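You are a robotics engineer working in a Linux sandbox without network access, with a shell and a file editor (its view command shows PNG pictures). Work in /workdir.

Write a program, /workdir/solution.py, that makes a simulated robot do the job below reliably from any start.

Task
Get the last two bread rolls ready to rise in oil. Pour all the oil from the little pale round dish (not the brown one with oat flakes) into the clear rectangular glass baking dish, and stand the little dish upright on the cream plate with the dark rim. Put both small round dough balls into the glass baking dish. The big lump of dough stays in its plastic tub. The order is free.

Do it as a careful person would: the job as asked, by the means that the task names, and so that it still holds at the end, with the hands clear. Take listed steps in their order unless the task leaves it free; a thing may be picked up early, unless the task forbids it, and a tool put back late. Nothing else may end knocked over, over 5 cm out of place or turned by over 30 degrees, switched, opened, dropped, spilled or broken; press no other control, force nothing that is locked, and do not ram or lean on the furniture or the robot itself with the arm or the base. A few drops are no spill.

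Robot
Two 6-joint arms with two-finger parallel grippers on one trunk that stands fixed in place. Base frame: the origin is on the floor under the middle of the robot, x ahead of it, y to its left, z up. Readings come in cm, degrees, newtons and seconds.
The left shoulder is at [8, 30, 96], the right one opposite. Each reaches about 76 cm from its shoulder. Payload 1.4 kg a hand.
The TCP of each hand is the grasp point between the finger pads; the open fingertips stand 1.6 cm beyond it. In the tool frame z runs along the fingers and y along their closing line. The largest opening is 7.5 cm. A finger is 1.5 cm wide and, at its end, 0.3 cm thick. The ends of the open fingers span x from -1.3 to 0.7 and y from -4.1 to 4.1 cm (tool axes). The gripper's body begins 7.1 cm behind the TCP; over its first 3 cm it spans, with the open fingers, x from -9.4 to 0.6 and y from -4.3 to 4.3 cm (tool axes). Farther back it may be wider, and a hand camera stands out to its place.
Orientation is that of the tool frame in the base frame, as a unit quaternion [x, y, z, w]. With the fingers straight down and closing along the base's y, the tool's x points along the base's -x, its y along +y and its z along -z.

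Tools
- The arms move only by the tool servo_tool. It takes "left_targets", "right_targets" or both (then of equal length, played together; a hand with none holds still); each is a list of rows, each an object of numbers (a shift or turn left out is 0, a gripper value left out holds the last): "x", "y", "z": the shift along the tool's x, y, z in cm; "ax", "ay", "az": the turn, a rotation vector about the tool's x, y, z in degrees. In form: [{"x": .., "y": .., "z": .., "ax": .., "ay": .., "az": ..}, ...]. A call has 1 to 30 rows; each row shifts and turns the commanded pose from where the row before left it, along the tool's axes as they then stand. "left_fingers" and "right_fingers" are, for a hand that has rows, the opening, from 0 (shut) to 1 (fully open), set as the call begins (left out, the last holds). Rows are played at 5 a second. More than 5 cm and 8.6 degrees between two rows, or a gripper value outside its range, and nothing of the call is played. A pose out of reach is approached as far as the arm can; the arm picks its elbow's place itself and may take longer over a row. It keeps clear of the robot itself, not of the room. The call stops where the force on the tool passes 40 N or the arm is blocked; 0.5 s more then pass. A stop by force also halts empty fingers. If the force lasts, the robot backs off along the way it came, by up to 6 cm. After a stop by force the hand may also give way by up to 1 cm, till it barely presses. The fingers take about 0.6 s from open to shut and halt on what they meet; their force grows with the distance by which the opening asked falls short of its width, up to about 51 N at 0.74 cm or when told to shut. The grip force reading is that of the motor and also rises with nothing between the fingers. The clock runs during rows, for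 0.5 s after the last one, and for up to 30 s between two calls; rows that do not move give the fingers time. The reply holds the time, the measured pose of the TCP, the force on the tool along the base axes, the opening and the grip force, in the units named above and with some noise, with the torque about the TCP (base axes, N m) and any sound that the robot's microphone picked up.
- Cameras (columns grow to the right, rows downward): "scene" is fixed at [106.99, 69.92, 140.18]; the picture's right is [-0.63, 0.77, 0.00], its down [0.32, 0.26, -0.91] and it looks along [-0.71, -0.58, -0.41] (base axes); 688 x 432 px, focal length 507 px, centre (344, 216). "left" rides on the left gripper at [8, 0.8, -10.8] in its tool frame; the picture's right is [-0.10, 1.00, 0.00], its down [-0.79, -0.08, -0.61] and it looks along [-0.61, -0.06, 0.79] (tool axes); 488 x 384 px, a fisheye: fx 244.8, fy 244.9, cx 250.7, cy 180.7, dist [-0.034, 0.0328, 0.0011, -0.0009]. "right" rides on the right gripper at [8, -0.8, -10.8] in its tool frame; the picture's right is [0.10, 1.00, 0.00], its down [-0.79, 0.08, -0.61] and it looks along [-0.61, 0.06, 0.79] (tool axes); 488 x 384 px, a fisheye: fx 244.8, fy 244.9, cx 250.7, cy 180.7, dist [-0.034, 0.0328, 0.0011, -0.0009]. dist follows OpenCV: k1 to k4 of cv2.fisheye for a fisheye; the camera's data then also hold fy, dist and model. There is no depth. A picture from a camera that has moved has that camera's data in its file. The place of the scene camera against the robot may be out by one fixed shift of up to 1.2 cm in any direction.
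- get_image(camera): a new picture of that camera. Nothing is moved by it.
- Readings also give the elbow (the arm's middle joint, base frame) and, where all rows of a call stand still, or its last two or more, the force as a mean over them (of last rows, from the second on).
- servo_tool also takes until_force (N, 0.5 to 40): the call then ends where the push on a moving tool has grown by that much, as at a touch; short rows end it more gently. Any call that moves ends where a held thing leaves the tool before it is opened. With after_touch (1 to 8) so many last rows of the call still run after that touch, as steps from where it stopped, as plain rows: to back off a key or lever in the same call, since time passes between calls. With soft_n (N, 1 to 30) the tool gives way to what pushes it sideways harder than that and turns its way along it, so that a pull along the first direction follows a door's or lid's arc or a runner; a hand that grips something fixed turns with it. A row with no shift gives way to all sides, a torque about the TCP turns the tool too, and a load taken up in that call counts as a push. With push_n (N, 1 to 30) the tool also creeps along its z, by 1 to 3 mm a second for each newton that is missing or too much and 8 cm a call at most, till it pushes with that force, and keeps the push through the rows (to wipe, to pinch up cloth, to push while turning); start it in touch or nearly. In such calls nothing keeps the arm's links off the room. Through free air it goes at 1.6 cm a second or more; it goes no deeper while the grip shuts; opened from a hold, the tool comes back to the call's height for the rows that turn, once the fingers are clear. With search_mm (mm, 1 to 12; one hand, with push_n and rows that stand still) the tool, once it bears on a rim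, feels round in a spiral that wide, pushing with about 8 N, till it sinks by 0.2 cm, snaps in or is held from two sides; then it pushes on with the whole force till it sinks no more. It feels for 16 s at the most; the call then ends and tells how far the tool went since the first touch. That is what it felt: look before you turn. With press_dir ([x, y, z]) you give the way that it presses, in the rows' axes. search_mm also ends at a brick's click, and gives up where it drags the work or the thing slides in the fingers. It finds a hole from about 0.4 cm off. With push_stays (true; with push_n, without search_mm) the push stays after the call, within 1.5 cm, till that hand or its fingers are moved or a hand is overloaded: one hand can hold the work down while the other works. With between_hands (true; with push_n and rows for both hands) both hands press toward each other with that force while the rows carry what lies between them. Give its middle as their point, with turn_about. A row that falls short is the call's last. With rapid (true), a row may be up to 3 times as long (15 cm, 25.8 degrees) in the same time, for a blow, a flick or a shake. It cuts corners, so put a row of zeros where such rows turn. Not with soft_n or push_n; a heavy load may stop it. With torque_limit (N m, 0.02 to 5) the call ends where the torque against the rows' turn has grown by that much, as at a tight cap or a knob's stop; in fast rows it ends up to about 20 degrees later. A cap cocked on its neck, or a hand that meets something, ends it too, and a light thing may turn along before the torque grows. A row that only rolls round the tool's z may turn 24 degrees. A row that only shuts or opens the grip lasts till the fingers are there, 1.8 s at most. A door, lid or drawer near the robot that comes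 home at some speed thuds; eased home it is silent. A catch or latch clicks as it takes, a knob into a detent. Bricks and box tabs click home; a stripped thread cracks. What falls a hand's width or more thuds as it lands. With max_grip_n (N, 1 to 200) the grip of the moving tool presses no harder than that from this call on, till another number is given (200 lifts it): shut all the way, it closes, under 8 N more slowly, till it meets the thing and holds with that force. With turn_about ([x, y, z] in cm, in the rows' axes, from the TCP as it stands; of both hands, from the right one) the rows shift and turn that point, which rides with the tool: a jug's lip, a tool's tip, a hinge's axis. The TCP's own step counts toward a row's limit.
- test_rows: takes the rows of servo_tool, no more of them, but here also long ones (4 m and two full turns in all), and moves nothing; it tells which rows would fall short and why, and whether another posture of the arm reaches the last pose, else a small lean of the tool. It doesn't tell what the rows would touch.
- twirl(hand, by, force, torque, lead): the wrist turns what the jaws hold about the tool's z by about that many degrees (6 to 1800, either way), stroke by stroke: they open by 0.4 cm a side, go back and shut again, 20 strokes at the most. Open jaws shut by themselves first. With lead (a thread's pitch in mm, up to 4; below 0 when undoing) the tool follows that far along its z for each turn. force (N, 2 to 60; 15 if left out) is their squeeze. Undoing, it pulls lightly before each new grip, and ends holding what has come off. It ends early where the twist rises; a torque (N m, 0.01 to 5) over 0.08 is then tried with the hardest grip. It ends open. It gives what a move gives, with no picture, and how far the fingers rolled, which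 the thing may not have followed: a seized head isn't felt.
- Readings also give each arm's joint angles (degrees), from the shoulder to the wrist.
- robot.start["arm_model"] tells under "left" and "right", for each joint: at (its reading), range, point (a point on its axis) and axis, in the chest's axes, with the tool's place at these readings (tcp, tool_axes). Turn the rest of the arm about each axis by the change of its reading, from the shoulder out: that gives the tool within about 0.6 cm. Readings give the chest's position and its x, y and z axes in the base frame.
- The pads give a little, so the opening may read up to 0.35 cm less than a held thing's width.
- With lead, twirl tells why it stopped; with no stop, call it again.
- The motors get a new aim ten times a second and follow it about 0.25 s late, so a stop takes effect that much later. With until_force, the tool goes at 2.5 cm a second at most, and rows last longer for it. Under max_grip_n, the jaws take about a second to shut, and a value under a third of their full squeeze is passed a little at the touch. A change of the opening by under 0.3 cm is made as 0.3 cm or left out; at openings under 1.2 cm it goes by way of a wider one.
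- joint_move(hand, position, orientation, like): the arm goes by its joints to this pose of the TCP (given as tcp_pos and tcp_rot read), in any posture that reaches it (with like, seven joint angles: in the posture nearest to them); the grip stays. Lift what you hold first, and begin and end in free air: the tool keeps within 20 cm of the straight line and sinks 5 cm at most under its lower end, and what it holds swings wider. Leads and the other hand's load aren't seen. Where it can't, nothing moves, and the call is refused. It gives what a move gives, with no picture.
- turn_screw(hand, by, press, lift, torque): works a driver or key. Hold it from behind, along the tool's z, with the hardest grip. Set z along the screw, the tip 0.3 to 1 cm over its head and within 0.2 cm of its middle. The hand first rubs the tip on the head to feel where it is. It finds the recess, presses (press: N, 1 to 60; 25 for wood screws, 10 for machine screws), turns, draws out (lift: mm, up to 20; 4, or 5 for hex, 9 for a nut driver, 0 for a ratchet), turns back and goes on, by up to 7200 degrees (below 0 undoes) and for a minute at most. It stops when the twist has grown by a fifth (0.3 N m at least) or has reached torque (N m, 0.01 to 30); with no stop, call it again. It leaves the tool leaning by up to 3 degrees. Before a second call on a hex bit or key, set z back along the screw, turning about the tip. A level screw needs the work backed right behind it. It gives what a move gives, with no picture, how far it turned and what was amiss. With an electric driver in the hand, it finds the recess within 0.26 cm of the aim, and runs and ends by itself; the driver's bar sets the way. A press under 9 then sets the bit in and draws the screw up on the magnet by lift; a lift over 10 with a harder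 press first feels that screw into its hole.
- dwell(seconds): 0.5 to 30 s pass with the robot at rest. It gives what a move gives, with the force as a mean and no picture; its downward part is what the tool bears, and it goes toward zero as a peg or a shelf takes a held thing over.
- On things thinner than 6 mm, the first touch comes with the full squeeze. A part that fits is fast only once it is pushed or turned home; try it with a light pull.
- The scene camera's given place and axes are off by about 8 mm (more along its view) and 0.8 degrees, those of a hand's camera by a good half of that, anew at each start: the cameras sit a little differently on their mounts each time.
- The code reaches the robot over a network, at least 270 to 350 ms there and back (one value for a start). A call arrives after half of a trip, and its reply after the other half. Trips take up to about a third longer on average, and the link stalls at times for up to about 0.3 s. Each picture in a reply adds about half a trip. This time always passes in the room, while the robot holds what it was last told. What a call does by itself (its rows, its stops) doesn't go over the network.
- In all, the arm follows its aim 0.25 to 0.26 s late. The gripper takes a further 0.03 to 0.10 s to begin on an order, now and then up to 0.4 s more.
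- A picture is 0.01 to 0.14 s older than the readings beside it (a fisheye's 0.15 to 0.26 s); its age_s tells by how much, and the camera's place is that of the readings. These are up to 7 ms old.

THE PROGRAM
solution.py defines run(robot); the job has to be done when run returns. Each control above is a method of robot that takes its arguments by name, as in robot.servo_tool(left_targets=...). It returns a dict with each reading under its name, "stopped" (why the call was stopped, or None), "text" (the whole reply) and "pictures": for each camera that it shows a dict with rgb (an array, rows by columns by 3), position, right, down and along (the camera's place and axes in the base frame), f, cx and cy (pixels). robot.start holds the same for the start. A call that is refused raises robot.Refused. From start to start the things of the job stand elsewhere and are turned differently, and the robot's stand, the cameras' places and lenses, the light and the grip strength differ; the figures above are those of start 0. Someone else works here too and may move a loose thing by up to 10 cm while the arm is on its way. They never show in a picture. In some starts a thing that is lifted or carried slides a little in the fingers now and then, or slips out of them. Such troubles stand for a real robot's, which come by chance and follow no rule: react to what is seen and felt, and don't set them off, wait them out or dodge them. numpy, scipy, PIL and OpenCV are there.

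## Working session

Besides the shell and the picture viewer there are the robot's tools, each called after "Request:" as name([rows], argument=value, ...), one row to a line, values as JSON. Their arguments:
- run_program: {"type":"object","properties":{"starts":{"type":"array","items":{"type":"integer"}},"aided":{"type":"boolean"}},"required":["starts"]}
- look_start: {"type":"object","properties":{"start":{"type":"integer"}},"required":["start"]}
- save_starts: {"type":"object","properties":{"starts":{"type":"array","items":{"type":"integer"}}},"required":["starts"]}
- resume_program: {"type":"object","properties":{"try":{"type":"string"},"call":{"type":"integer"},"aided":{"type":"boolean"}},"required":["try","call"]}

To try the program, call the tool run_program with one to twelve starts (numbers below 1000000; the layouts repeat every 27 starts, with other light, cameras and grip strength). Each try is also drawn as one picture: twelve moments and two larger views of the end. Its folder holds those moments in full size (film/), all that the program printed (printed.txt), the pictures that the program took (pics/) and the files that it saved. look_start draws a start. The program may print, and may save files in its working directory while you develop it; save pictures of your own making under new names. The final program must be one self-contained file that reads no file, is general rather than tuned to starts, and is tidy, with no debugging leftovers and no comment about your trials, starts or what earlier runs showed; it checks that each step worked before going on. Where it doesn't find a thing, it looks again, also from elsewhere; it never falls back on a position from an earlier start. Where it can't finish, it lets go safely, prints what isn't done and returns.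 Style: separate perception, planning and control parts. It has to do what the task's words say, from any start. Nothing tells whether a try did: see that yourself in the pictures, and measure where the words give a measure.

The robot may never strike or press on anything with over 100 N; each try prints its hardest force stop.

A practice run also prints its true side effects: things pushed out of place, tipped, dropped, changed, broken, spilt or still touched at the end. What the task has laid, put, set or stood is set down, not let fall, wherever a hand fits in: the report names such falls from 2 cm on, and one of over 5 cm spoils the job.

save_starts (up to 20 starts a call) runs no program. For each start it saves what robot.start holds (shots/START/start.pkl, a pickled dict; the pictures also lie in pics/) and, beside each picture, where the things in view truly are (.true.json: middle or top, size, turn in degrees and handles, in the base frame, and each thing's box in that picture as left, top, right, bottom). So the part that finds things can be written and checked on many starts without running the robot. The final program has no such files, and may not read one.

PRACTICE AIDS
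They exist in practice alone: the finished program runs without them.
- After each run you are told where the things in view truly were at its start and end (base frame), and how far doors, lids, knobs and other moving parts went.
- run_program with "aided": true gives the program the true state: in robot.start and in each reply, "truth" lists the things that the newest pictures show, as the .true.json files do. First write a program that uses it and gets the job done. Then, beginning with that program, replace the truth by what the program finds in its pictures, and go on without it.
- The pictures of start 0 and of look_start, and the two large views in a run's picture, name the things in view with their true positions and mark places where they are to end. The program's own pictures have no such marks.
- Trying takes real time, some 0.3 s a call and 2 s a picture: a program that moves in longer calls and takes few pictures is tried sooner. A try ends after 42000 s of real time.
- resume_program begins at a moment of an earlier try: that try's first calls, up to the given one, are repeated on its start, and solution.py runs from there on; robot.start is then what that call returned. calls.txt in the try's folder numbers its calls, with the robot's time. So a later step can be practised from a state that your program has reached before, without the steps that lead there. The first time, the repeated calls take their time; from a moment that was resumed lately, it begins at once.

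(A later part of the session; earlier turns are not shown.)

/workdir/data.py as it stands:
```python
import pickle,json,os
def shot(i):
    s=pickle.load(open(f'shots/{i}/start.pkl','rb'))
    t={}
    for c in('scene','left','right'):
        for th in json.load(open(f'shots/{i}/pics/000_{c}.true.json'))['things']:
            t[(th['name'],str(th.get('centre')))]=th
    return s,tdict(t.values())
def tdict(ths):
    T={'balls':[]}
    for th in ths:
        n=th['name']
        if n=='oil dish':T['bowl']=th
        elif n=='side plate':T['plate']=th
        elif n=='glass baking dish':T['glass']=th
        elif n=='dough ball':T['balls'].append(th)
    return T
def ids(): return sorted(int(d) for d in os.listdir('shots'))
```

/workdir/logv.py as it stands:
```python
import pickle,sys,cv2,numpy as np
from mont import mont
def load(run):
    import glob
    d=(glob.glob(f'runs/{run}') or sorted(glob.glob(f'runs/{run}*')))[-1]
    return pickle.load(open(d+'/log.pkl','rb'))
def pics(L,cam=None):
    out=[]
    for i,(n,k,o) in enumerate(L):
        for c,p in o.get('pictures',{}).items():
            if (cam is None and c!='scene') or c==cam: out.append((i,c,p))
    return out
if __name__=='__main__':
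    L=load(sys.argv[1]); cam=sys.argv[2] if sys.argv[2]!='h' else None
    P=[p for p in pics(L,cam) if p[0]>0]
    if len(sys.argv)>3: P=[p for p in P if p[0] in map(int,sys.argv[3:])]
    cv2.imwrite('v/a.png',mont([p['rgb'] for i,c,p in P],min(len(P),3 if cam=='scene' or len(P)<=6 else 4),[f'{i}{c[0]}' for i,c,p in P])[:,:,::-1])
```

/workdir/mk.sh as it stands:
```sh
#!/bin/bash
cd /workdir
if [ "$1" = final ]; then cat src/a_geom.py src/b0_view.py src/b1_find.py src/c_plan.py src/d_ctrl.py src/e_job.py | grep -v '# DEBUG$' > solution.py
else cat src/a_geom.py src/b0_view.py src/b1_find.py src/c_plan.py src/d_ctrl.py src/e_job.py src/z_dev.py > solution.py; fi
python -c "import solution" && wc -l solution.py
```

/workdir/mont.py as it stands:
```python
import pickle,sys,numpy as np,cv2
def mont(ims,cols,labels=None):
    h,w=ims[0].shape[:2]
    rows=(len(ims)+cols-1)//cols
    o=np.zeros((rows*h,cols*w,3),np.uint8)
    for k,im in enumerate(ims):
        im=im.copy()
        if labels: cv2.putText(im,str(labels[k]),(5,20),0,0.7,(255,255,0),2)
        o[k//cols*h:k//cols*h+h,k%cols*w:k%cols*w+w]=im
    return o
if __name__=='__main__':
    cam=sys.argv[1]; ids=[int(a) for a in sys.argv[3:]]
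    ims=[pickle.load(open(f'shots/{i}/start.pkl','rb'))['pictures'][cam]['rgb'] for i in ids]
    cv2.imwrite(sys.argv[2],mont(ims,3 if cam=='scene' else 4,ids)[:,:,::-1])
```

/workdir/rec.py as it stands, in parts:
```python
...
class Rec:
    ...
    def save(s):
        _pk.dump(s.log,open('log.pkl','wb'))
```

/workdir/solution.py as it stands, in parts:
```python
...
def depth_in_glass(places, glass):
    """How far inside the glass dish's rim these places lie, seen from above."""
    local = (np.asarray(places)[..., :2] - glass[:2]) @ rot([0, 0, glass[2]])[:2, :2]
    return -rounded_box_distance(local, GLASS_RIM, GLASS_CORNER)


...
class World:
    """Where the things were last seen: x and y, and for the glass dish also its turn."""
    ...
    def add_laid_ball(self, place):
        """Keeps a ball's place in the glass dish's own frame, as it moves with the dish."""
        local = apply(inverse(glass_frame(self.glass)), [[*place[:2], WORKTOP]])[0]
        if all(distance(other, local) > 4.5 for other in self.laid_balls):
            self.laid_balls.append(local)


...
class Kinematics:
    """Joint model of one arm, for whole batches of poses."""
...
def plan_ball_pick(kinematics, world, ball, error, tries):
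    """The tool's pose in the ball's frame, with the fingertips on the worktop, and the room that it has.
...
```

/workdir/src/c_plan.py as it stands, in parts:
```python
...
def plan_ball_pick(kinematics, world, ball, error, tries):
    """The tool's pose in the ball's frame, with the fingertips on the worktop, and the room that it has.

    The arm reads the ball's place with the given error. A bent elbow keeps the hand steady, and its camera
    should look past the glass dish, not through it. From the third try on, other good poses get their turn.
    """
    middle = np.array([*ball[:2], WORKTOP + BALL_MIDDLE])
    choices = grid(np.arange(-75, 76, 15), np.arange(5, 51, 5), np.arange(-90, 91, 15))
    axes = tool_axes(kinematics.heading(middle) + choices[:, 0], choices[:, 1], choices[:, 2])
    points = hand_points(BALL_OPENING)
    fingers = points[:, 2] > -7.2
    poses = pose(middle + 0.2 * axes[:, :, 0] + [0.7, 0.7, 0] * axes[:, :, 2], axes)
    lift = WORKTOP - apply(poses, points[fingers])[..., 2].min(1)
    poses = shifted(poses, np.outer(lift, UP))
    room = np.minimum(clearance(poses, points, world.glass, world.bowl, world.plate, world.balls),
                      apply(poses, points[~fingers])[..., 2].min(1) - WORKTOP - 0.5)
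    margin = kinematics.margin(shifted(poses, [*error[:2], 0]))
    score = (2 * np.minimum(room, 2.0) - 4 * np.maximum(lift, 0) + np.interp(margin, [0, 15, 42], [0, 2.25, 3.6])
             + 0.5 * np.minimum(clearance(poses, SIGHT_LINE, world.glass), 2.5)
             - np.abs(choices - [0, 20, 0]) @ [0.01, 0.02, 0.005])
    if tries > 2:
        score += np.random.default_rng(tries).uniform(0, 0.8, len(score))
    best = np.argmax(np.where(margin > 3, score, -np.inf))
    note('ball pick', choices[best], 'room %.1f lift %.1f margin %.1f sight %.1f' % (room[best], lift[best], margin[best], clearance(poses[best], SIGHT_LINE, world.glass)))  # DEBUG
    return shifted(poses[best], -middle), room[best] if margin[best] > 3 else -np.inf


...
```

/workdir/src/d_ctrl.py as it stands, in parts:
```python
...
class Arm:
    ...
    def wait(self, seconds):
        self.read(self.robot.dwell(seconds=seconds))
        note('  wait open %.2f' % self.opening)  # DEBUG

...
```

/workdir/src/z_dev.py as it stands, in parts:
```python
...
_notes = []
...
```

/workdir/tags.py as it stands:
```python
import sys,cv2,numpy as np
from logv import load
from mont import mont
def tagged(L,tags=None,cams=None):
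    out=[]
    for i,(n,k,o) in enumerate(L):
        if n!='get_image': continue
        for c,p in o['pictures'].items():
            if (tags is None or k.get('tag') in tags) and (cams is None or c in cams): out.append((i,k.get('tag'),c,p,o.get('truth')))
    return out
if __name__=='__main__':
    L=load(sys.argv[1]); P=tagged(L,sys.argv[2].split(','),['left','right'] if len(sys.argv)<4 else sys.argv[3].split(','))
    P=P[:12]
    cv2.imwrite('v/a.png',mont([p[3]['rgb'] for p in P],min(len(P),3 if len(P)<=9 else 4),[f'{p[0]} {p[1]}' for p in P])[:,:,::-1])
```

View /workdir/runs/042_start52022/film.png

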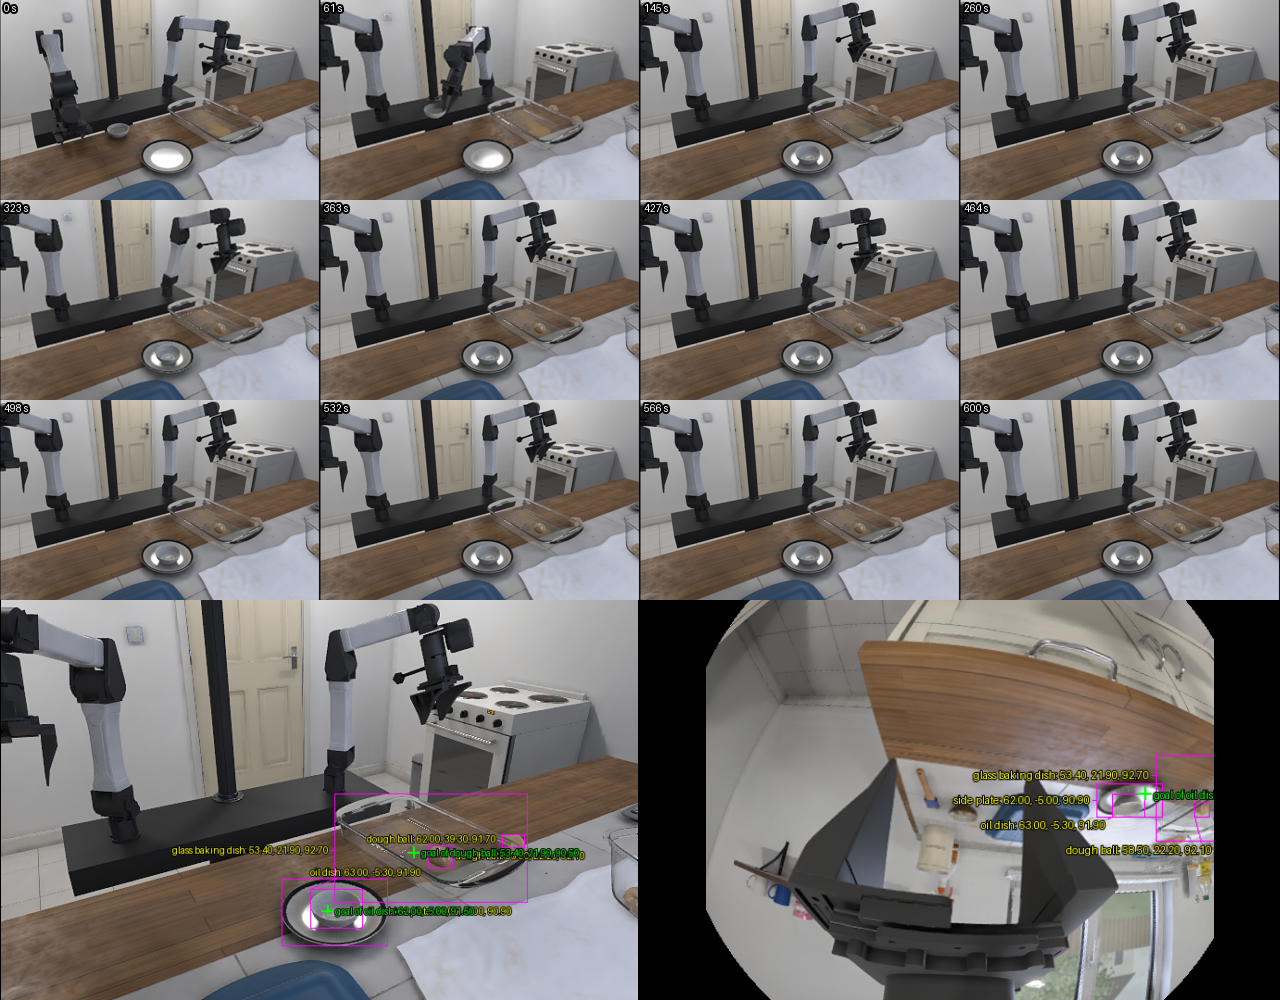

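```bash
cd /workdir && cat dev.py | head -60; cat runs/042_start52022/pics/139_left.json | head -c 1200; echo; ls runs/042_start52023/pics | grep png | tr '\n' ' '; sed -n 108,140p runs/042_start52023/calls.txt
python - <<'E'
from PIL import Image
import glob
fs=['runs/042_start52022/pics/%s.png'%n for n in ('130_left','133_left','139_left','150_left','156_left','158_left')]
W=Image.new('RGB',(488*3,384*2))
for i,f in enumerate(fs): W.paste(Image.open(f),(488*(i%3),384*(i//3)))
W.save('v/a.png')
E
```

```text
import numpy as np,cv2,glob,pickle,sys
np.set_printoptions(precision=2,suppress=True,linewidth=200)
from logv import load
from tags import tagged
from mont import mont
from data import tdict,shot
def build(*names):
    g={}
    import sys,types
    m=types.ModuleType('sol'); sys.modules['sol']=m
    exec('\n'.join(open(f'src/{n}.py').read() for n in names),m.__dict__)
    return m
def frames(pat,tags=None,cams=None):
    """yields dict per picture with the last readings"""
    for d in sorted(glob.glob(f'runs/{pat}')):
        try: L=pickle.load(open(d+'/log.pkl','rb'))
        except FileNotFoundError: continue
        last=L[0][2]; T={'balls':[]}
        for i,(n,k,o) in enumerate(L):
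            if n in('servo_tool','dwell','joint_move'): last=o
            if n!='get_image': continue
            t=tdict(o.get('truth') or [])
            T=dict(T,**{a:b for a,b in t.items() if a!='balls' or len(b)==2})
            for c,p in o['pictures'].items():
                if (tags is None or k.get('tag') in tags) and (cams is None or c in cams):
                    yield dict(run=d[5:],i=i,tag=k.get('tag'),cam=c,pic=p,T=T,read=last,name=d.split('start')[1]+' '+str(k.get('tag'))+' '+c[0])
def tcp(S,f,hand=None):
    from scipy.spatial.transform import Rotation
    h=hand or f['cam']
    return S.pose(f['read'][h+'_tcp_pos'],Rotation.from_quat(f['read'][h+'_tcp_rot']).as_matrix())
def dots(im,uv,sc=1,col=(0,255,0),off=(0,0)):
    for a,b in (uv-off+0.5)*sc-0.5:
        cv2.line(im,tuple(np.round(a*16).astype(int).tolist()),tuple(np.round((a+(b-a)*0.6)*16).astype(int).tolist()),col,1,cv2.LINE_AA,4)
def crop(rgb,uvs,size=150,sc=3,cols=((0,255,0),(255,0,0),(0,255,255))):
    c=uvs[0].reshape(-1,2); c=(c.min(0)+c.max(0))/2
    o=np.round(c-size/2).astype(int)
    im=cv2.warpAffine(rgb,np.float32([[sc,0,-o[0]*sc+(sc-1)/2],[0,sc,-o[1]*sc+(sc-1)/2]]),(int(size*sc),int(size*sc)),flags=cv2.INTER_CUBIC)
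    for uv,col in zip(uvs,cols): dots(im,uv,sc,col,o)
    return im
def show(ims,cols,labels=None,name='a'): cv2.imwrite(f'v/{name}.png',mont(ims,cols,labels)[:,:,::-1])
{"position": [47.91, 43.15, 95.51], "right": [0.106, 0.9919, 0.0691], "down": [0.1216, -0.0819, 0.9892], "along": [0.987, -0.0964, -0.1293], "f": 244.8, "cx": 250.7, "cy": 180.7, "fy": 244.9, "dist": [-0.034, 0.0328, 0.0011, -0.0009], "model": "fisheye", "age_s": 0.17}
000_left.png 000_right.png 000_scene.png 004_scene.png 007_right.png 008_scene.png 009_scene.png 011_right.png 012_scene.png 013_scene.png 014_scene.png 019_left.png 020_scene.png 021_scene.png 023_left.png 026_left.png 028_left.png 032_left.png 034_left.png 035_scene.png 038_left.png 039_scene.png 041_left.png 042_scene.png 048_left.png 051_left.png 052_scene.png 054_scene.png 056_left.png 057_scene.png 059_scene.png 061_left.png 062_scene.png 074_left.png 077_scene.png 078_scene.png 079_scene.png 081_left.png 082_scene.png 084_left.png 085_scene.png 088_left.png 096_left.png 104_scene.png 108_left.png 109_scene.png 110_scene.png 111_scene.png 113_left.png 114_scene.png 116_left.png 117_scene.png 120_left.png 128_left.png 138_left.png 142_scene.png 143_scene.png 144_scene.png 146_left.png 147_scene.png 149_scene.png 150_scene.png 151_scene.png 153_left.png 154_scene.png 156_scene.png 157_scene.png 158_scene.png 160_left.png 161_scene.png 163_scene.png 164_scene.png 165_scene.png 167_left.png 168_scene.png 170_scene.png 171_scene.png 172_scene.png 174_left.png 175_scene.png 177_scene.png 178_scene.png 179_scene.png 181_left.png 182_scene.png 184_scene.png 185_scene.png 186_scene.png 188_left.png 189_scene.png 191_scene.png 192_scene.png 193_scene.png 195_left.png 196_scene.png 198_scene.png 199_scene.png 200_scene.png 202_left.png 203_scene.png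 205_scene.png 206_scene.png 207_scene.png 209_left.png 210_scene.png 108 209.9 s servo_tool
109 211.3 s servo_tool
110 213.0 s servo_tool
111 213.4 s get_image
112 216.8 s servo_tool
113 218.7 s dwell
114 220.6 s dwell
115 222.8 s servo_tool
116 224.7 s dwell
117 226.6 s dwell
118 230.5 s servo_tool
119 231.8 s dwell
120 232.2 s get_image
121 233.9 s servo_tool
122 238.1 s servo_tool
123 238.5 s get_image
124 239.5 s get_image
125 241.0 s get_image
126 245.8 s servo_tool
127 246.2 s get_image
128 247.4 s get_image
129 251.4 s servo_tool
130 251.8 s get_image
131 252.7 s get_image
132 254.2 s get_image
133 258.8 s servo_tool
134 259.1 s get_image
135 260.4 s get_image
136 264.6 s servo_tool
137 264.9 s get_image
138 266.0 s get_image
139 267.5 s get_image
140 272.2 s servo_tool
```

View /workdir/v/a.png

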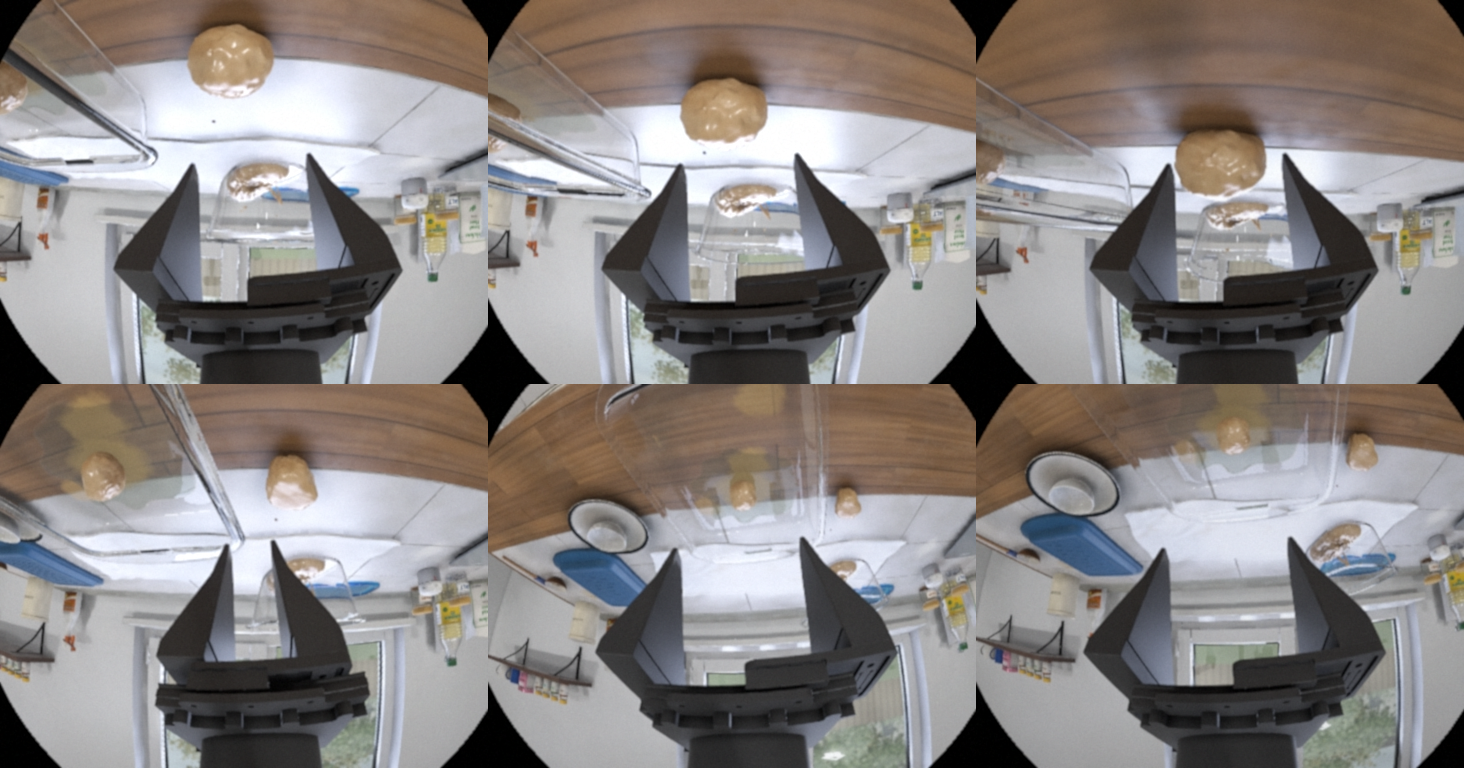

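```bash
cd /workdir && ./mk.sh && for d in runs/041_*; do echo "$d: $(grep -h 'ball pick\|^miss\|wait open' $d/dbg.txt | sed 's/  wait open//; s/ball pick/\n   /; s/room.*margin/m/; s/sight.*//' | tr '\n' ' ' | cut -c1-330)"; done
cat > t26.py <<'E'
from dev import *
import solution as S
st=pickle.load(open('shots/1/start.pkl','rb'))
K={h:S.Kinematics(st,h) for h in S.HANDS}
for glass,ball,laid in (((53.4,21.9,5),(62,39.3),(58.5,22.2)),((56,25,0),(59.7,40.6),(60.4,25.2))):
    w=S.World(np.array([62,-5,0.]),np.array([62,-5,0.]),np.array(glass,float)); w.add_laid_ball(np.array(laid))
    for dy in (0,-0.5,-1,-1.5,-2):
        S._notes.clear(); b=np.array([*ball,0])+[0,dy,0]
        g,room=S.plan_ball_pick(K['left'],w,b,np.zeros(3),1)
        print(b,'depth %.1f'%S.depth_in_glass(b,w.glass),S._notes)
E
python t26.py
```

```text
1428 solution.py
runs/041_start52001:  0.94      [ 0. 25.  0.] m 46.5  miss [ 0.2  -0.17 -0.45]  3.62  3.62  3.62      [-15.  40.   0.] m 44.8       [ 0. 40.  0.] m 47.1  miss [ 0.24  0.05 -0.5 ]  4.22  3.84  3.84 
runs/041_start52002:  0.96      [ 0. 20.  0.] m 42.8  miss [ 0.3   0.19 -0.26]  3.60  3.60  3.60      [-15.  30.   0.] m 44.0  miss [ 0.46  0.14 -0.33]  4.22  3.84  3.84 
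runs/041_start52003:  0.93      [ 0. 25.  0.] m 46.1  miss [-0.22  0.03 -0.41]  3.65  3.62  3.62      [ 0. 40.  0.] m 44.7  miss [-0.08  0.23 -0.61]  4.22  3.84 
runs/041_start52004:  0.97      [60. 20.  0.] m 22.9  miss [ 0.25  0.02 -0.64]  3.64  3.62  3.62      [-45.  45.   0.] m 31.0  miss [ 0.1  -0.06 -0.58]  3.94  3.94  3.94 
runs/041_start52005:  0.95      [ 0. 20.  0.] m 42.7  miss [-0.13  0.06 -0.52]  3.64  3.64  3.64      [ 0. 30.  0.] m 44.1  miss [-0.19  0.08 -0.91]  4.23  4.23  3.86  3.84 
runs/041_start52006:  0.81      [ 0. 20.  0.] m 41.8  miss [ 0.    0.06 -0.2 ]  3.64  3.64  3.64      [-15.  35.   0.] m 47.7  miss [-0.71  0.16 -0.24]  4.24  3.84  3.84 
runs/041_start52007:  1.01      [-15.  25.   0.] m 45.1  miss [ 0.2   0.01 -0.86]  3.61  3.61      [-45.  50.   0.] m 42.9  miss [ 1.11 -1.21 -1.36] miss [ 0.25  0.18 -1.01]  3.58  3.58  3.58 
runs/041_start52008:  0.95      [-30.  25.   0.] m 43.8  miss [ 0.48 -0.1  -0.55]  3.63  3.63  3.63      [ 0. 35.  0.] m 45.7  miss [ 0.41 -0.13 -0.57]  4.23  3.85  3.84 
runs/041_start52009:  0.99      [ 0. 20.  0.] m 40.9  miss [-0.09  0.17 -0.47]  3.65  3.63      [ 0. 35.  0.] m 44.0  miss [ 0.09  0.23 -0.85]  4.05  4.05  4.05 
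runs/041_start52010:  0.99      [ 0. 20.  0.] m 43.7  miss [ 0.22 -0.06 -0.39]  3.77  3.38      [ 0. 30.  0.] m 47.2  miss [ 0.17  0.12 -0.34]  4.42  4.42  4.03 
runs/041_start52011:  0.86      [ 0. 20.  0.] m 42.8  miss [ 0.2  -0.06 -0.64]  3.71  3.71      [ 0. 30.  0.] m 44.8  miss [ 0.03 -0.14 -0.94]  4.32  3.96 
runs/041_start52012:  1.02      [-45.  40.   0.] m 53.5  miss [ 0.1   0.03 -0.71]  3.63  3.23      [-15.  45.   0.] m 42.1  miss [ 0.24 -0.05 -0.45]  4.32  3.96 
[62.  39.3  0. ] depth -5.4 ['ball pick [-45.  50.   0.] room 0.5 lift -0.3 margin 43.9 sight 6.2']
[62.  38.8  0. ] depth -4.9 ['ball pick [-45.  50.   0.] room 0.0 lift -0.3 margin 44.2 sight 5.7']
[62.  38.3  0. ] depth -4.4 ['ball pick [-45.  50.   0.] room -0.5 lift -0.3 margin 44.6 sight 5.2']
[62.  37.8  0. ] depth -3.9 ['ball pick [ 0. 40.  0.] room -1.0 lift -0.1 margin 48.1 sight 2.7']
[62.  37.3  0. ] depth -3.4 ['ball pick [ 0. 40.  0.] room -1.2 lift -0.1 margin 48.4 sight 2.3']
[59.7 40.6  0. ] depth -4.4 ['ball pick [-45.  50.   0.] room -0.5 lift -0.3 margin 50.3 sight 5.0']
[59.7 40.1  0. ] depth -3.9 ['ball pick [-15.  35.   0.] room -1.0 lift -0.1 margin 44.8 sight 3.4']
[59.7 39.6  0. ] depth -3.4 ['ball pick [-15.  35.   0.] room -1.2 lift -0.1 margin 45.2 sight 2.9']
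[59.7 39.1  0. ] depth -2.9 ['ball pick [-15.  35.   0.] room -1.3 lift -0.1 margin 45.6 sight 2.4']
[59.7 38.6  0. ] depth -2.4 ['ball pick [-15.  35.   0.] room -1.0 lift -0.1 margin 46.0 sight 1.9']
```

Request:
run_program(starts=[52022,52023,52020])

```text
start 52022: the program ran to its end; ended at 270 s after 138 calls; force stops 0; side effects: none; picture: runs/043_start52022/film.png
truly, at the start (base frame, cm): oil dish middle [39.9, -13.9, 91.5], turned -61.0 degrees; glass baking dish middle [53.4, 21.9, 92.7], turned -175.0 degrees; side plate middle [62.0, -5.0, 90.9], turned -90.0 degrees; dough ball middle [60.9, 41.1, 91.5]; glass dish top [53.4, 21.9, 90.5], turned -175.0 degrees; dough ball middle [48.0, 40.9, 91.5]; right bench cupboard drawer middle [60.0, -30.0, 77.9], slid to 0.0 (shut 0.0, open 47.5)
truly, at the end (base frame, cm): oil dish middle [62.4, -5.2, 91.9], turned -31.0 degrees; glass baking dish middle [53.4, 21.9, 92.7], turned -175.0 degrees; side plate middle [62.0, -5.0, 90.9], turned -90.0 degrees; dough ball middle [47.3, 21.8, 92.1]; glass dish top [53.4, 21.9, 90.5], turned -175.0 degrees; dough ball middle [58.4, 22.2, 92.1]
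truly, parts that move: right bench cupboard drawer slides from 0 (shut) to 475 (open) mm: 0 at the start, 0 to 0 on the way, 0 at the end; middle bench cupboard drawer slides from 0 (shut) to 475 (open) mm: 0 at the start, 0 to 0 on the way, 0 at the end; kitchen scale tare button slides from 0 (shut) to 2 (open) mm: -0 at the start, -0 to -0 on the way, -0 at the end

start 52023: the program ran to its end; ended at 247 s after 127 calls; force stops 0; side effects: none; picture: runs/043_start52023/film.png
truly, at the start (base frame, cm): oil dish middle [42.4, -2.8, 91.5], turned 10.0 degrees; glass baking dish middle [56.0, 25.0, 92.7], turned 0.0 degrees; side plate middle [62.0, 0.0, 90.9], turned -90.0 degrees; dough ball middle [60.9, 46.1, 91.5]; glass dish top [56.0, 25.0, 90.5], turned 0.0 degrees; dough ball middle [48.0, 45.9, 91.5]; right bench cupboard drawer middle [60.0, -25.0, 77.9], slid to 0.0 (shut 0.0, open 47.5)
truly, at the end (base frame, cm): oil dish middle [61.9, 0.3, 91.9], turned 34.0 degrees; glass baking dish middle [56.0, 25.0, 92.7], turned 0.0 degrees; side plate middle [62.0, 0.0, 90.9], turned -90.0 degrees; dough ball middle [47.3, 25.3, 92.1]; glass dish top [56.0, 25.0, 90.5], turned 0.0 degrees; dough ball middle [60.2, 25.1, 92.1]
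truly, parts that move: right bench cupboard drawer slides from 0 (shut) to 475 (open) mm: 0 at the start, 0 to 0 on the way, 0 at the end; middle bench cupboard drawer slides from 0 (shut) to 475 (open) mm: 0 at the start, 0 to 0 on the way, 0 at the end; kitchen scale tare button slides from 0 (shut) to 2 (open) mm: -0 at the start, -0 to -0 on the way, -0 at the end

start 52020: the program ran to its end; ended at 308 s after 167 calls; force stops 0; side effects: none; picture: runs/043_start52020/film.png
truly, at the start (base frame, cm): oil dish middle [50.0, -6.6, 91.5], turned 112.0 degrees; glass baking dish middle [62.1, 13.1, 92.7], turned -178.0 degrees; side plate middle [72.0, -10.0, 90.9], turned -90.0 degrees; dough ball middle [70.9, 36.1, 91.5]; glass dish top [62.1, 13.1, 90.5], turned -178.0 degrees; dough ball middle [58.0, 35.9, 91.5]; middle bench cupboard drawer middle [70.0, 25.0, 77.9], slid to 0.0 (shut 0.0, open 47.5); right bench cupboard drawer middle [70.0, -35.0, 77.9], slid to 0.0 (shut 0.0, open 47.5)
truly, at the end (base frame, cm): oil dish middle [71.1, -10.0, 91.9], turned 80.0 degrees; glass baking dish middle [61.9, 13.5, 92.7], turned -179.0 degrees; side plate middle [72.0, -10.0, 90.9], turned -90.0 degrees; dough ball middle [53.9, 13.3, 92.1]; glass dish top [61.9, 13.5, 90.5], turned -179.0 degrees; dough ball middle [67.9, 13.2, 92.1]
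truly, parts that move: middle bench cupboard drawer slides from 0 (shut) to 475 (open) mm: 0 at the start, 0 to 0 on the way, 0 at the end; right bench cupboard drawer slides from 0 (shut) to 475 (open) mm: 0 at the start, 0 to 0 on the way, 0 at the end; kitchen scale tare button slides from 0 (shut) to 2 (open) mm: -0 at the start, -0 to -0 on the way, -0 at the end
the right hand cannot reach the plate; looking again
```

```bash
cd /workdir; for d in runs/043_*; do echo "$d: $(grep -h 'ball pick\|^miss\|wait open' $d/dbg.txt | sed 's/  wait open//; s/ball pick/\n   /; s/room.*margin/m/; s/sight.*//' | tr '\n' ' ' | cut -c1-330)"; done; for r in 52022 52023; do awk '/ball pick/{n++} n>=2' runs/043_start$r/dbg.txt | grep -v 'scene' | cut -c1-200 | head -36; echo; done
```

```text
runs/043_start52020:  0.90      [ 0. 30.  0.] m 45.1  miss [-0.07 -0.23 -1.18]  3.64  3.64  3.64      [ 0. 50.  0.] m 23.5  miss [ 0.47 -0.36 -0.67]  4.25  3.85 
runs/043_start52022:  1.04      [-15.  25.   0.] m 45.2  miss [-0.07 -0.29 -0.69]  3.64  3.64      [-30.  50.   0.] m 51.9       [-15.  40.   0.] m 44.0  miss [-0.94 -0.22 -0.95]  4.24  3.85 
runs/043_start52023:  0.82      [ 0. 25.  0.] m 45.7  miss [-0.07 -0.12 -0.69]  3.63  3.63  3.63      [ 0. 40.  0.] m 42.5  miss [-0.03 -0.16 -0.53]  4.22  4.22 
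ball pick [-30.  50.   0.] room 0.4 lift -0.3 margin 51.9 sight 5.8
  left t=218.9 aim [63.41 39.31 99.83] lag [-0.31  0.08  0.36] [ 0.1 -0.   0.5] open 6.81 F [1.6, 1.0, 0.9] 
PIC #109 left do_balls.pick_ball.hover_over_ball 
detect dough ball hand [('0.63*', [61.6, 42.5, 0.0]), ('0.63', [61.6, 42.5, 0.0]), ('0.26c', [65.2, 38.3, 0.0])] [ 0.1  -0.07] [61.58 42.49 92.87]
ball pick [-15.  40.   0.] room 2.7 lift -0.1 margin 44.0 sight 8.4
  left t=223.4 aim [61.89 42.47 99.98] lag [-0.08  0.04  0.48] [ 0.  -0.8 -0.4] open 6.81 F [-9.0, -2.4, -3.5] 
PIC #113 left do_balls.pick_ball.hover_over_ball 
detect dough ball hand [('0.72*', [61.3, 42.4, 0.0]), ('0.72', [61.2, 42.4, 0.0]), ('0.72', [61.2, 42.4, 0.0])] [-0.    0.03] [61.28 42.42 92.61]
  left t=226.6 aim [61.66 42.37 96.36] lag [-0.06  0.2  -0.96] [-0.3  0.8 -0. ] open 6.81 F [5.4, 1.4, 1.7] 
  left t=228.0 aim [61.64 42.2  97.8 ] lag [-0.11  0.38 -1.14] [-0.2  1.3  0.3] open 6.81 F [-2.9, -0.6, -3.0] 
PIC #117 left pick_ball.lower_round_ball.spot_ball 
detect dough ball hand [('0.62*', [60.6, 42.0, 0.0]), ('0.62', [60.7, 42.0, 0.0]), ('0.62', [60.8, 42.0, 0.0])] [0.04 0.05] [60.65 42.03 92.71]
  left t=231.0 aim [61.05 41.64 94.69] lag [ 0.03  0.29 -0.75] [-0.1  1.3  0.1] open 6.81 F [6.4, 2.5, 1.5] 
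  left t=232.4 aim [60.91 41.72 94.09] lag [-0.04  0.24 -0.75] [ 0.1  1.  -0. ] open 6.81 F [9.7, 2.4, 1.6] 
  left t=233.8 aim [60.98 41.77 93.49] lag [-0.11  0.18 -0.32] [ 0.2  0.8 -0.2] open 6.81 F [6.1, 1.9, 3.0] 
  left t=235.3 aim [61.06 41.83 92.89] lag [-0.19  0.15  0.22] [ 0.4  0.6 -0.2] open 6.79 F [5.0, 1.7, 4.4] 
  left t=236.7 aim [61.13 41.87 92.29] lag [-0.29  0.18  0.78] [ 0.3  0.3 -0. ] open 6.79 F [-0.4, -0.1, 4.2] 
  left t=238.2 aim [61.23 41.83 91.69] lag [-0.36  0.2   1.33] [0.3 0.1 0.3] open 6.79 F [1.5, -0.1, 6.2] 
  left t=239.8 aim [61.23 41.83 93.02] lag [-0.14  0.28  0.23] [ 0.3 -0.3  0.3] open 6.81 F [-4.9, -1.4, -1.4] 
PIC #125 left pick_ball.lower_round_ball.spot_ball 
detect dough ball hand [('0.60*', [59.9, 41.9, 0.0]), ('0.60', [59.9, 41.9, 0.0]), ('0.59', [59.4, 42.0, 0.0])] [-0.06 -0.02] [59.85 41.91 92.57]
miss [-0.94 -0.22 -0.95]
  left t=243.8 aim [61.23 41.83 93.02] lag [0.02 0.18 0.22] [ 0.  -0.4  0. ] open 4.24 F [-0.9, -0.2, 0.7] 
  wait open 4.24
  left t=247.8 aim [61.23 41.83 95.02] lag [-0.38  0.09 -0.71] [-0.1  0.7  0.2] open 3.85 F [-3.7, -0.9, -2.9] 
  wait open 3.85
ball place [48.6  21.2  92.25] room 3.2 lift 0.2 margin 38.6 tipped 20
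  left t=255.0 aim [ 48.78  21.16 101.9 ] lag [ 0.05  0.21 -0.66] [-0.1  0.6  0. ] open 3.85 F [8.6, 0.5, 3.7] 
  left t=258.6 aim [48.73 20.95 94.87] lag [-0.01  0.16 -0.76] [-0.1  1.4  0. ] open 3.85 F [5.5, -1.3, 0.9] 
  left t=260.0 aim [48.73 20.95 94.87] lag [ 0.05  0.22 -0.67] [0. 1. 0.] open 6.03 F [4.1, -1.3, -0.1] 
  left t=262.4 aim [ 48.73  20.95 101.87] lag [0.08 0.16 0.18] [-0.2 -0.3 -0.1] open 6.03 F [-5.8, 1.9, -3.2] 
PIC #135 left do_balls.lay_ball_in_glass.spot_ball 
detect dough ball hand [('0.62*', [47.5, 21.7, 0.0]), ('0.57', [47.9, 21.6, 0.0]), ('0.24c', [47.6, 17.1, 0.0])] [0.02 0.  ] [47.5  21.74 93.6 ]
  left t=269.9 aim [ 28.  46. 112.] lag [ 0.2   0.11 -0.03] [0.2 0.4 0.2] open 6.03 F [1.6, 0.0, 1.4] 
cpu 29

ball pick [ 0. 40.  0.] room 2.1 lift -0.1 margin 42.5 sight 6.4
  left t=198.7 aim [61.73 46.12 99.98] lag [-0.35 -0.05  0.34] [-0.2  0.1 -0.2] open 6.80 F [-13.0, -3.7, -4.1] 
PIC #102 left do_balls.pick_ball.hover_over_ball 
detect dough ball hand [('0.80*', [60.8, 46.5, 0.0]), ('0.80', [60.8, 46.5, 0.0]), ('0.18c', [66.5, 49.1, 0.0])] [-0.01  0.1 ] [60.77 46.47 92.38]
  left t=202.2 aim [61.4  46.61 96.27] lag [ 0.1  -0.2  -0.64] [-0.3  0.7 -0.2] open 6.80 F [13.3, 4.3, 3.3] 
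  left t=203.4 aim [60.95 46.75 97.25] lag [ 0.11 -0.14 -0.82] [-0.4  0.8 -0.1] open 6.80 F [1.6, 0.2, -0.7] 
PIC #106 left pick_ball.lower_round_ball.spot_ball 
detect dough ball hand [('0.75*', [60.3, 46.6, 0.0]), ('0.75', [60.4, 46.7, 0.0]), ('0.75', [60.3, 46.6, 0.0])] [-0.12  0.11] [60.28 46.63 92.42]
  left t=206.4 aim [60.46 46.85 94.08] lag [-0.03 -0.16 -0.72] [-0.3  1.   0.1] open 6.80 F [6.9, 2.0, 0.6] 
  left t=207.9 aim [60.6  46.87 93.48] lag [-0.02 -0.13 -0.5 ] [-0.1  0.7  0. ] open 6.80 F [5.8, 0.6, 0.4] 
  left t=209.4 aim [60.59 46.84 92.88] lag [-0.07 -0.15 -0.45] [-0.   0.5  0.1] open 6.80 F [1.5, -0.1, 0.3] 
  left t=210.9 aim [60.64 46.86 92.28] lag [ 0.06 -0.07  0.19] [ 0.1 -0.2  0.1] open 6.80 F [2.3, 0.1, 0.8] 
  left t=212.3 aim [60.5  46.77 91.68] lag [ 0.16 -0.03  0.57] [ 0.2 -0.8  0. ] open 6.80 F [4.6, 0.8, 3.3] 
  left t=213.9 aim [60.41 46.74 91.08] lag [0.23 0.01 1.12] [ 0.5 -1.2 -0.1] open 6.80 F [0.6, 0.1, 3.7] 
  left t=215.6 aim [60.41 46.74 92.2 ] lag [-0.03 -0.04  0.23] [ 0.1 -0.4 -0.1] open 6.80 F [-6.9, -1.7, -1.4] 
PIC #114 left pick_ball.lower_round_ball.spot_ball 
detect dough ball hand [('0.62*', [60.1, 46.5, 0.0]), ('0.62', [60.1, 46.5, 0.0]), ('0.62', [60.2, 46.5, 0.0])] [-0.05 -0.11] [60.06 46.45 92.16]
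miss [-0.03 -0.16 -0.53]
  left t=219.8 aim [60.41 46.74 92.2 ] lag [-0.02 -0.06  0.3 ] [ 0.1 -0.3 -0.1] open 4.22 F [-4.2, -1.3, 0.1] 
  wait open 4.22
  left t=224.0 aim [60.41 46.74 94.2 ] lag [-0.29 -0.14 -0.24] [-0.2  0.4  0. ] open 4.22 F [-5.3, -1.5, -3.5] 
  wait open 4.22
ball place [47.81 25.15 92.25] room 3.2 lift 0.2 margin 40.1 tipped 20
  left t=231.5 aim [ 48.    25.12 101.09] lag [ 0.07  0.1  -0.61] [-0.1  0.5 -0. ] open 4.22 F [-0.3, -0.2, -1.8] 
  left t=235.4 aim [47.92 25.03 94.  ] lag [-0.2   0.05 -0.51] [-0.2  0.9 -0.3] open 4.22 F [1.1, -0.1, -0.1] 
  left t=236.8 aim [47.92 25.03 94.  ] lag [-0.2   0.04 -0.5 ] [-0.1  0.9 -0.3] open 6.04 F [3.5, 1.0, -0.8] 
  left t=239.3 aim [ 47.92  25.03 101.  ] lag [-0.24 -0.01 -0.04] [-0.3 -0.1 -0.4] open 6.04 F [-4.8, 0.9, -2.9] 
PIC #124 left do_balls.lay_ball_in_glass.spot_ball 
detect dough ball hand [('0.60*', [47.1, 25.0, 0.0]), ('0.60', [47.0, 25.1, 0.0]), ('0.59', [47.1, 25.0, 0.0])] [ 0.03 -0.05] [47.12 25.05 92.73]
  left t=246.9 aim [ 28.  46. 112.] lag [ 0.1   0.1  -0.22] [-0.2  0.6  0.1] open 6.04 F [1.6, 0.6, 0.5] 
cpu 28
```

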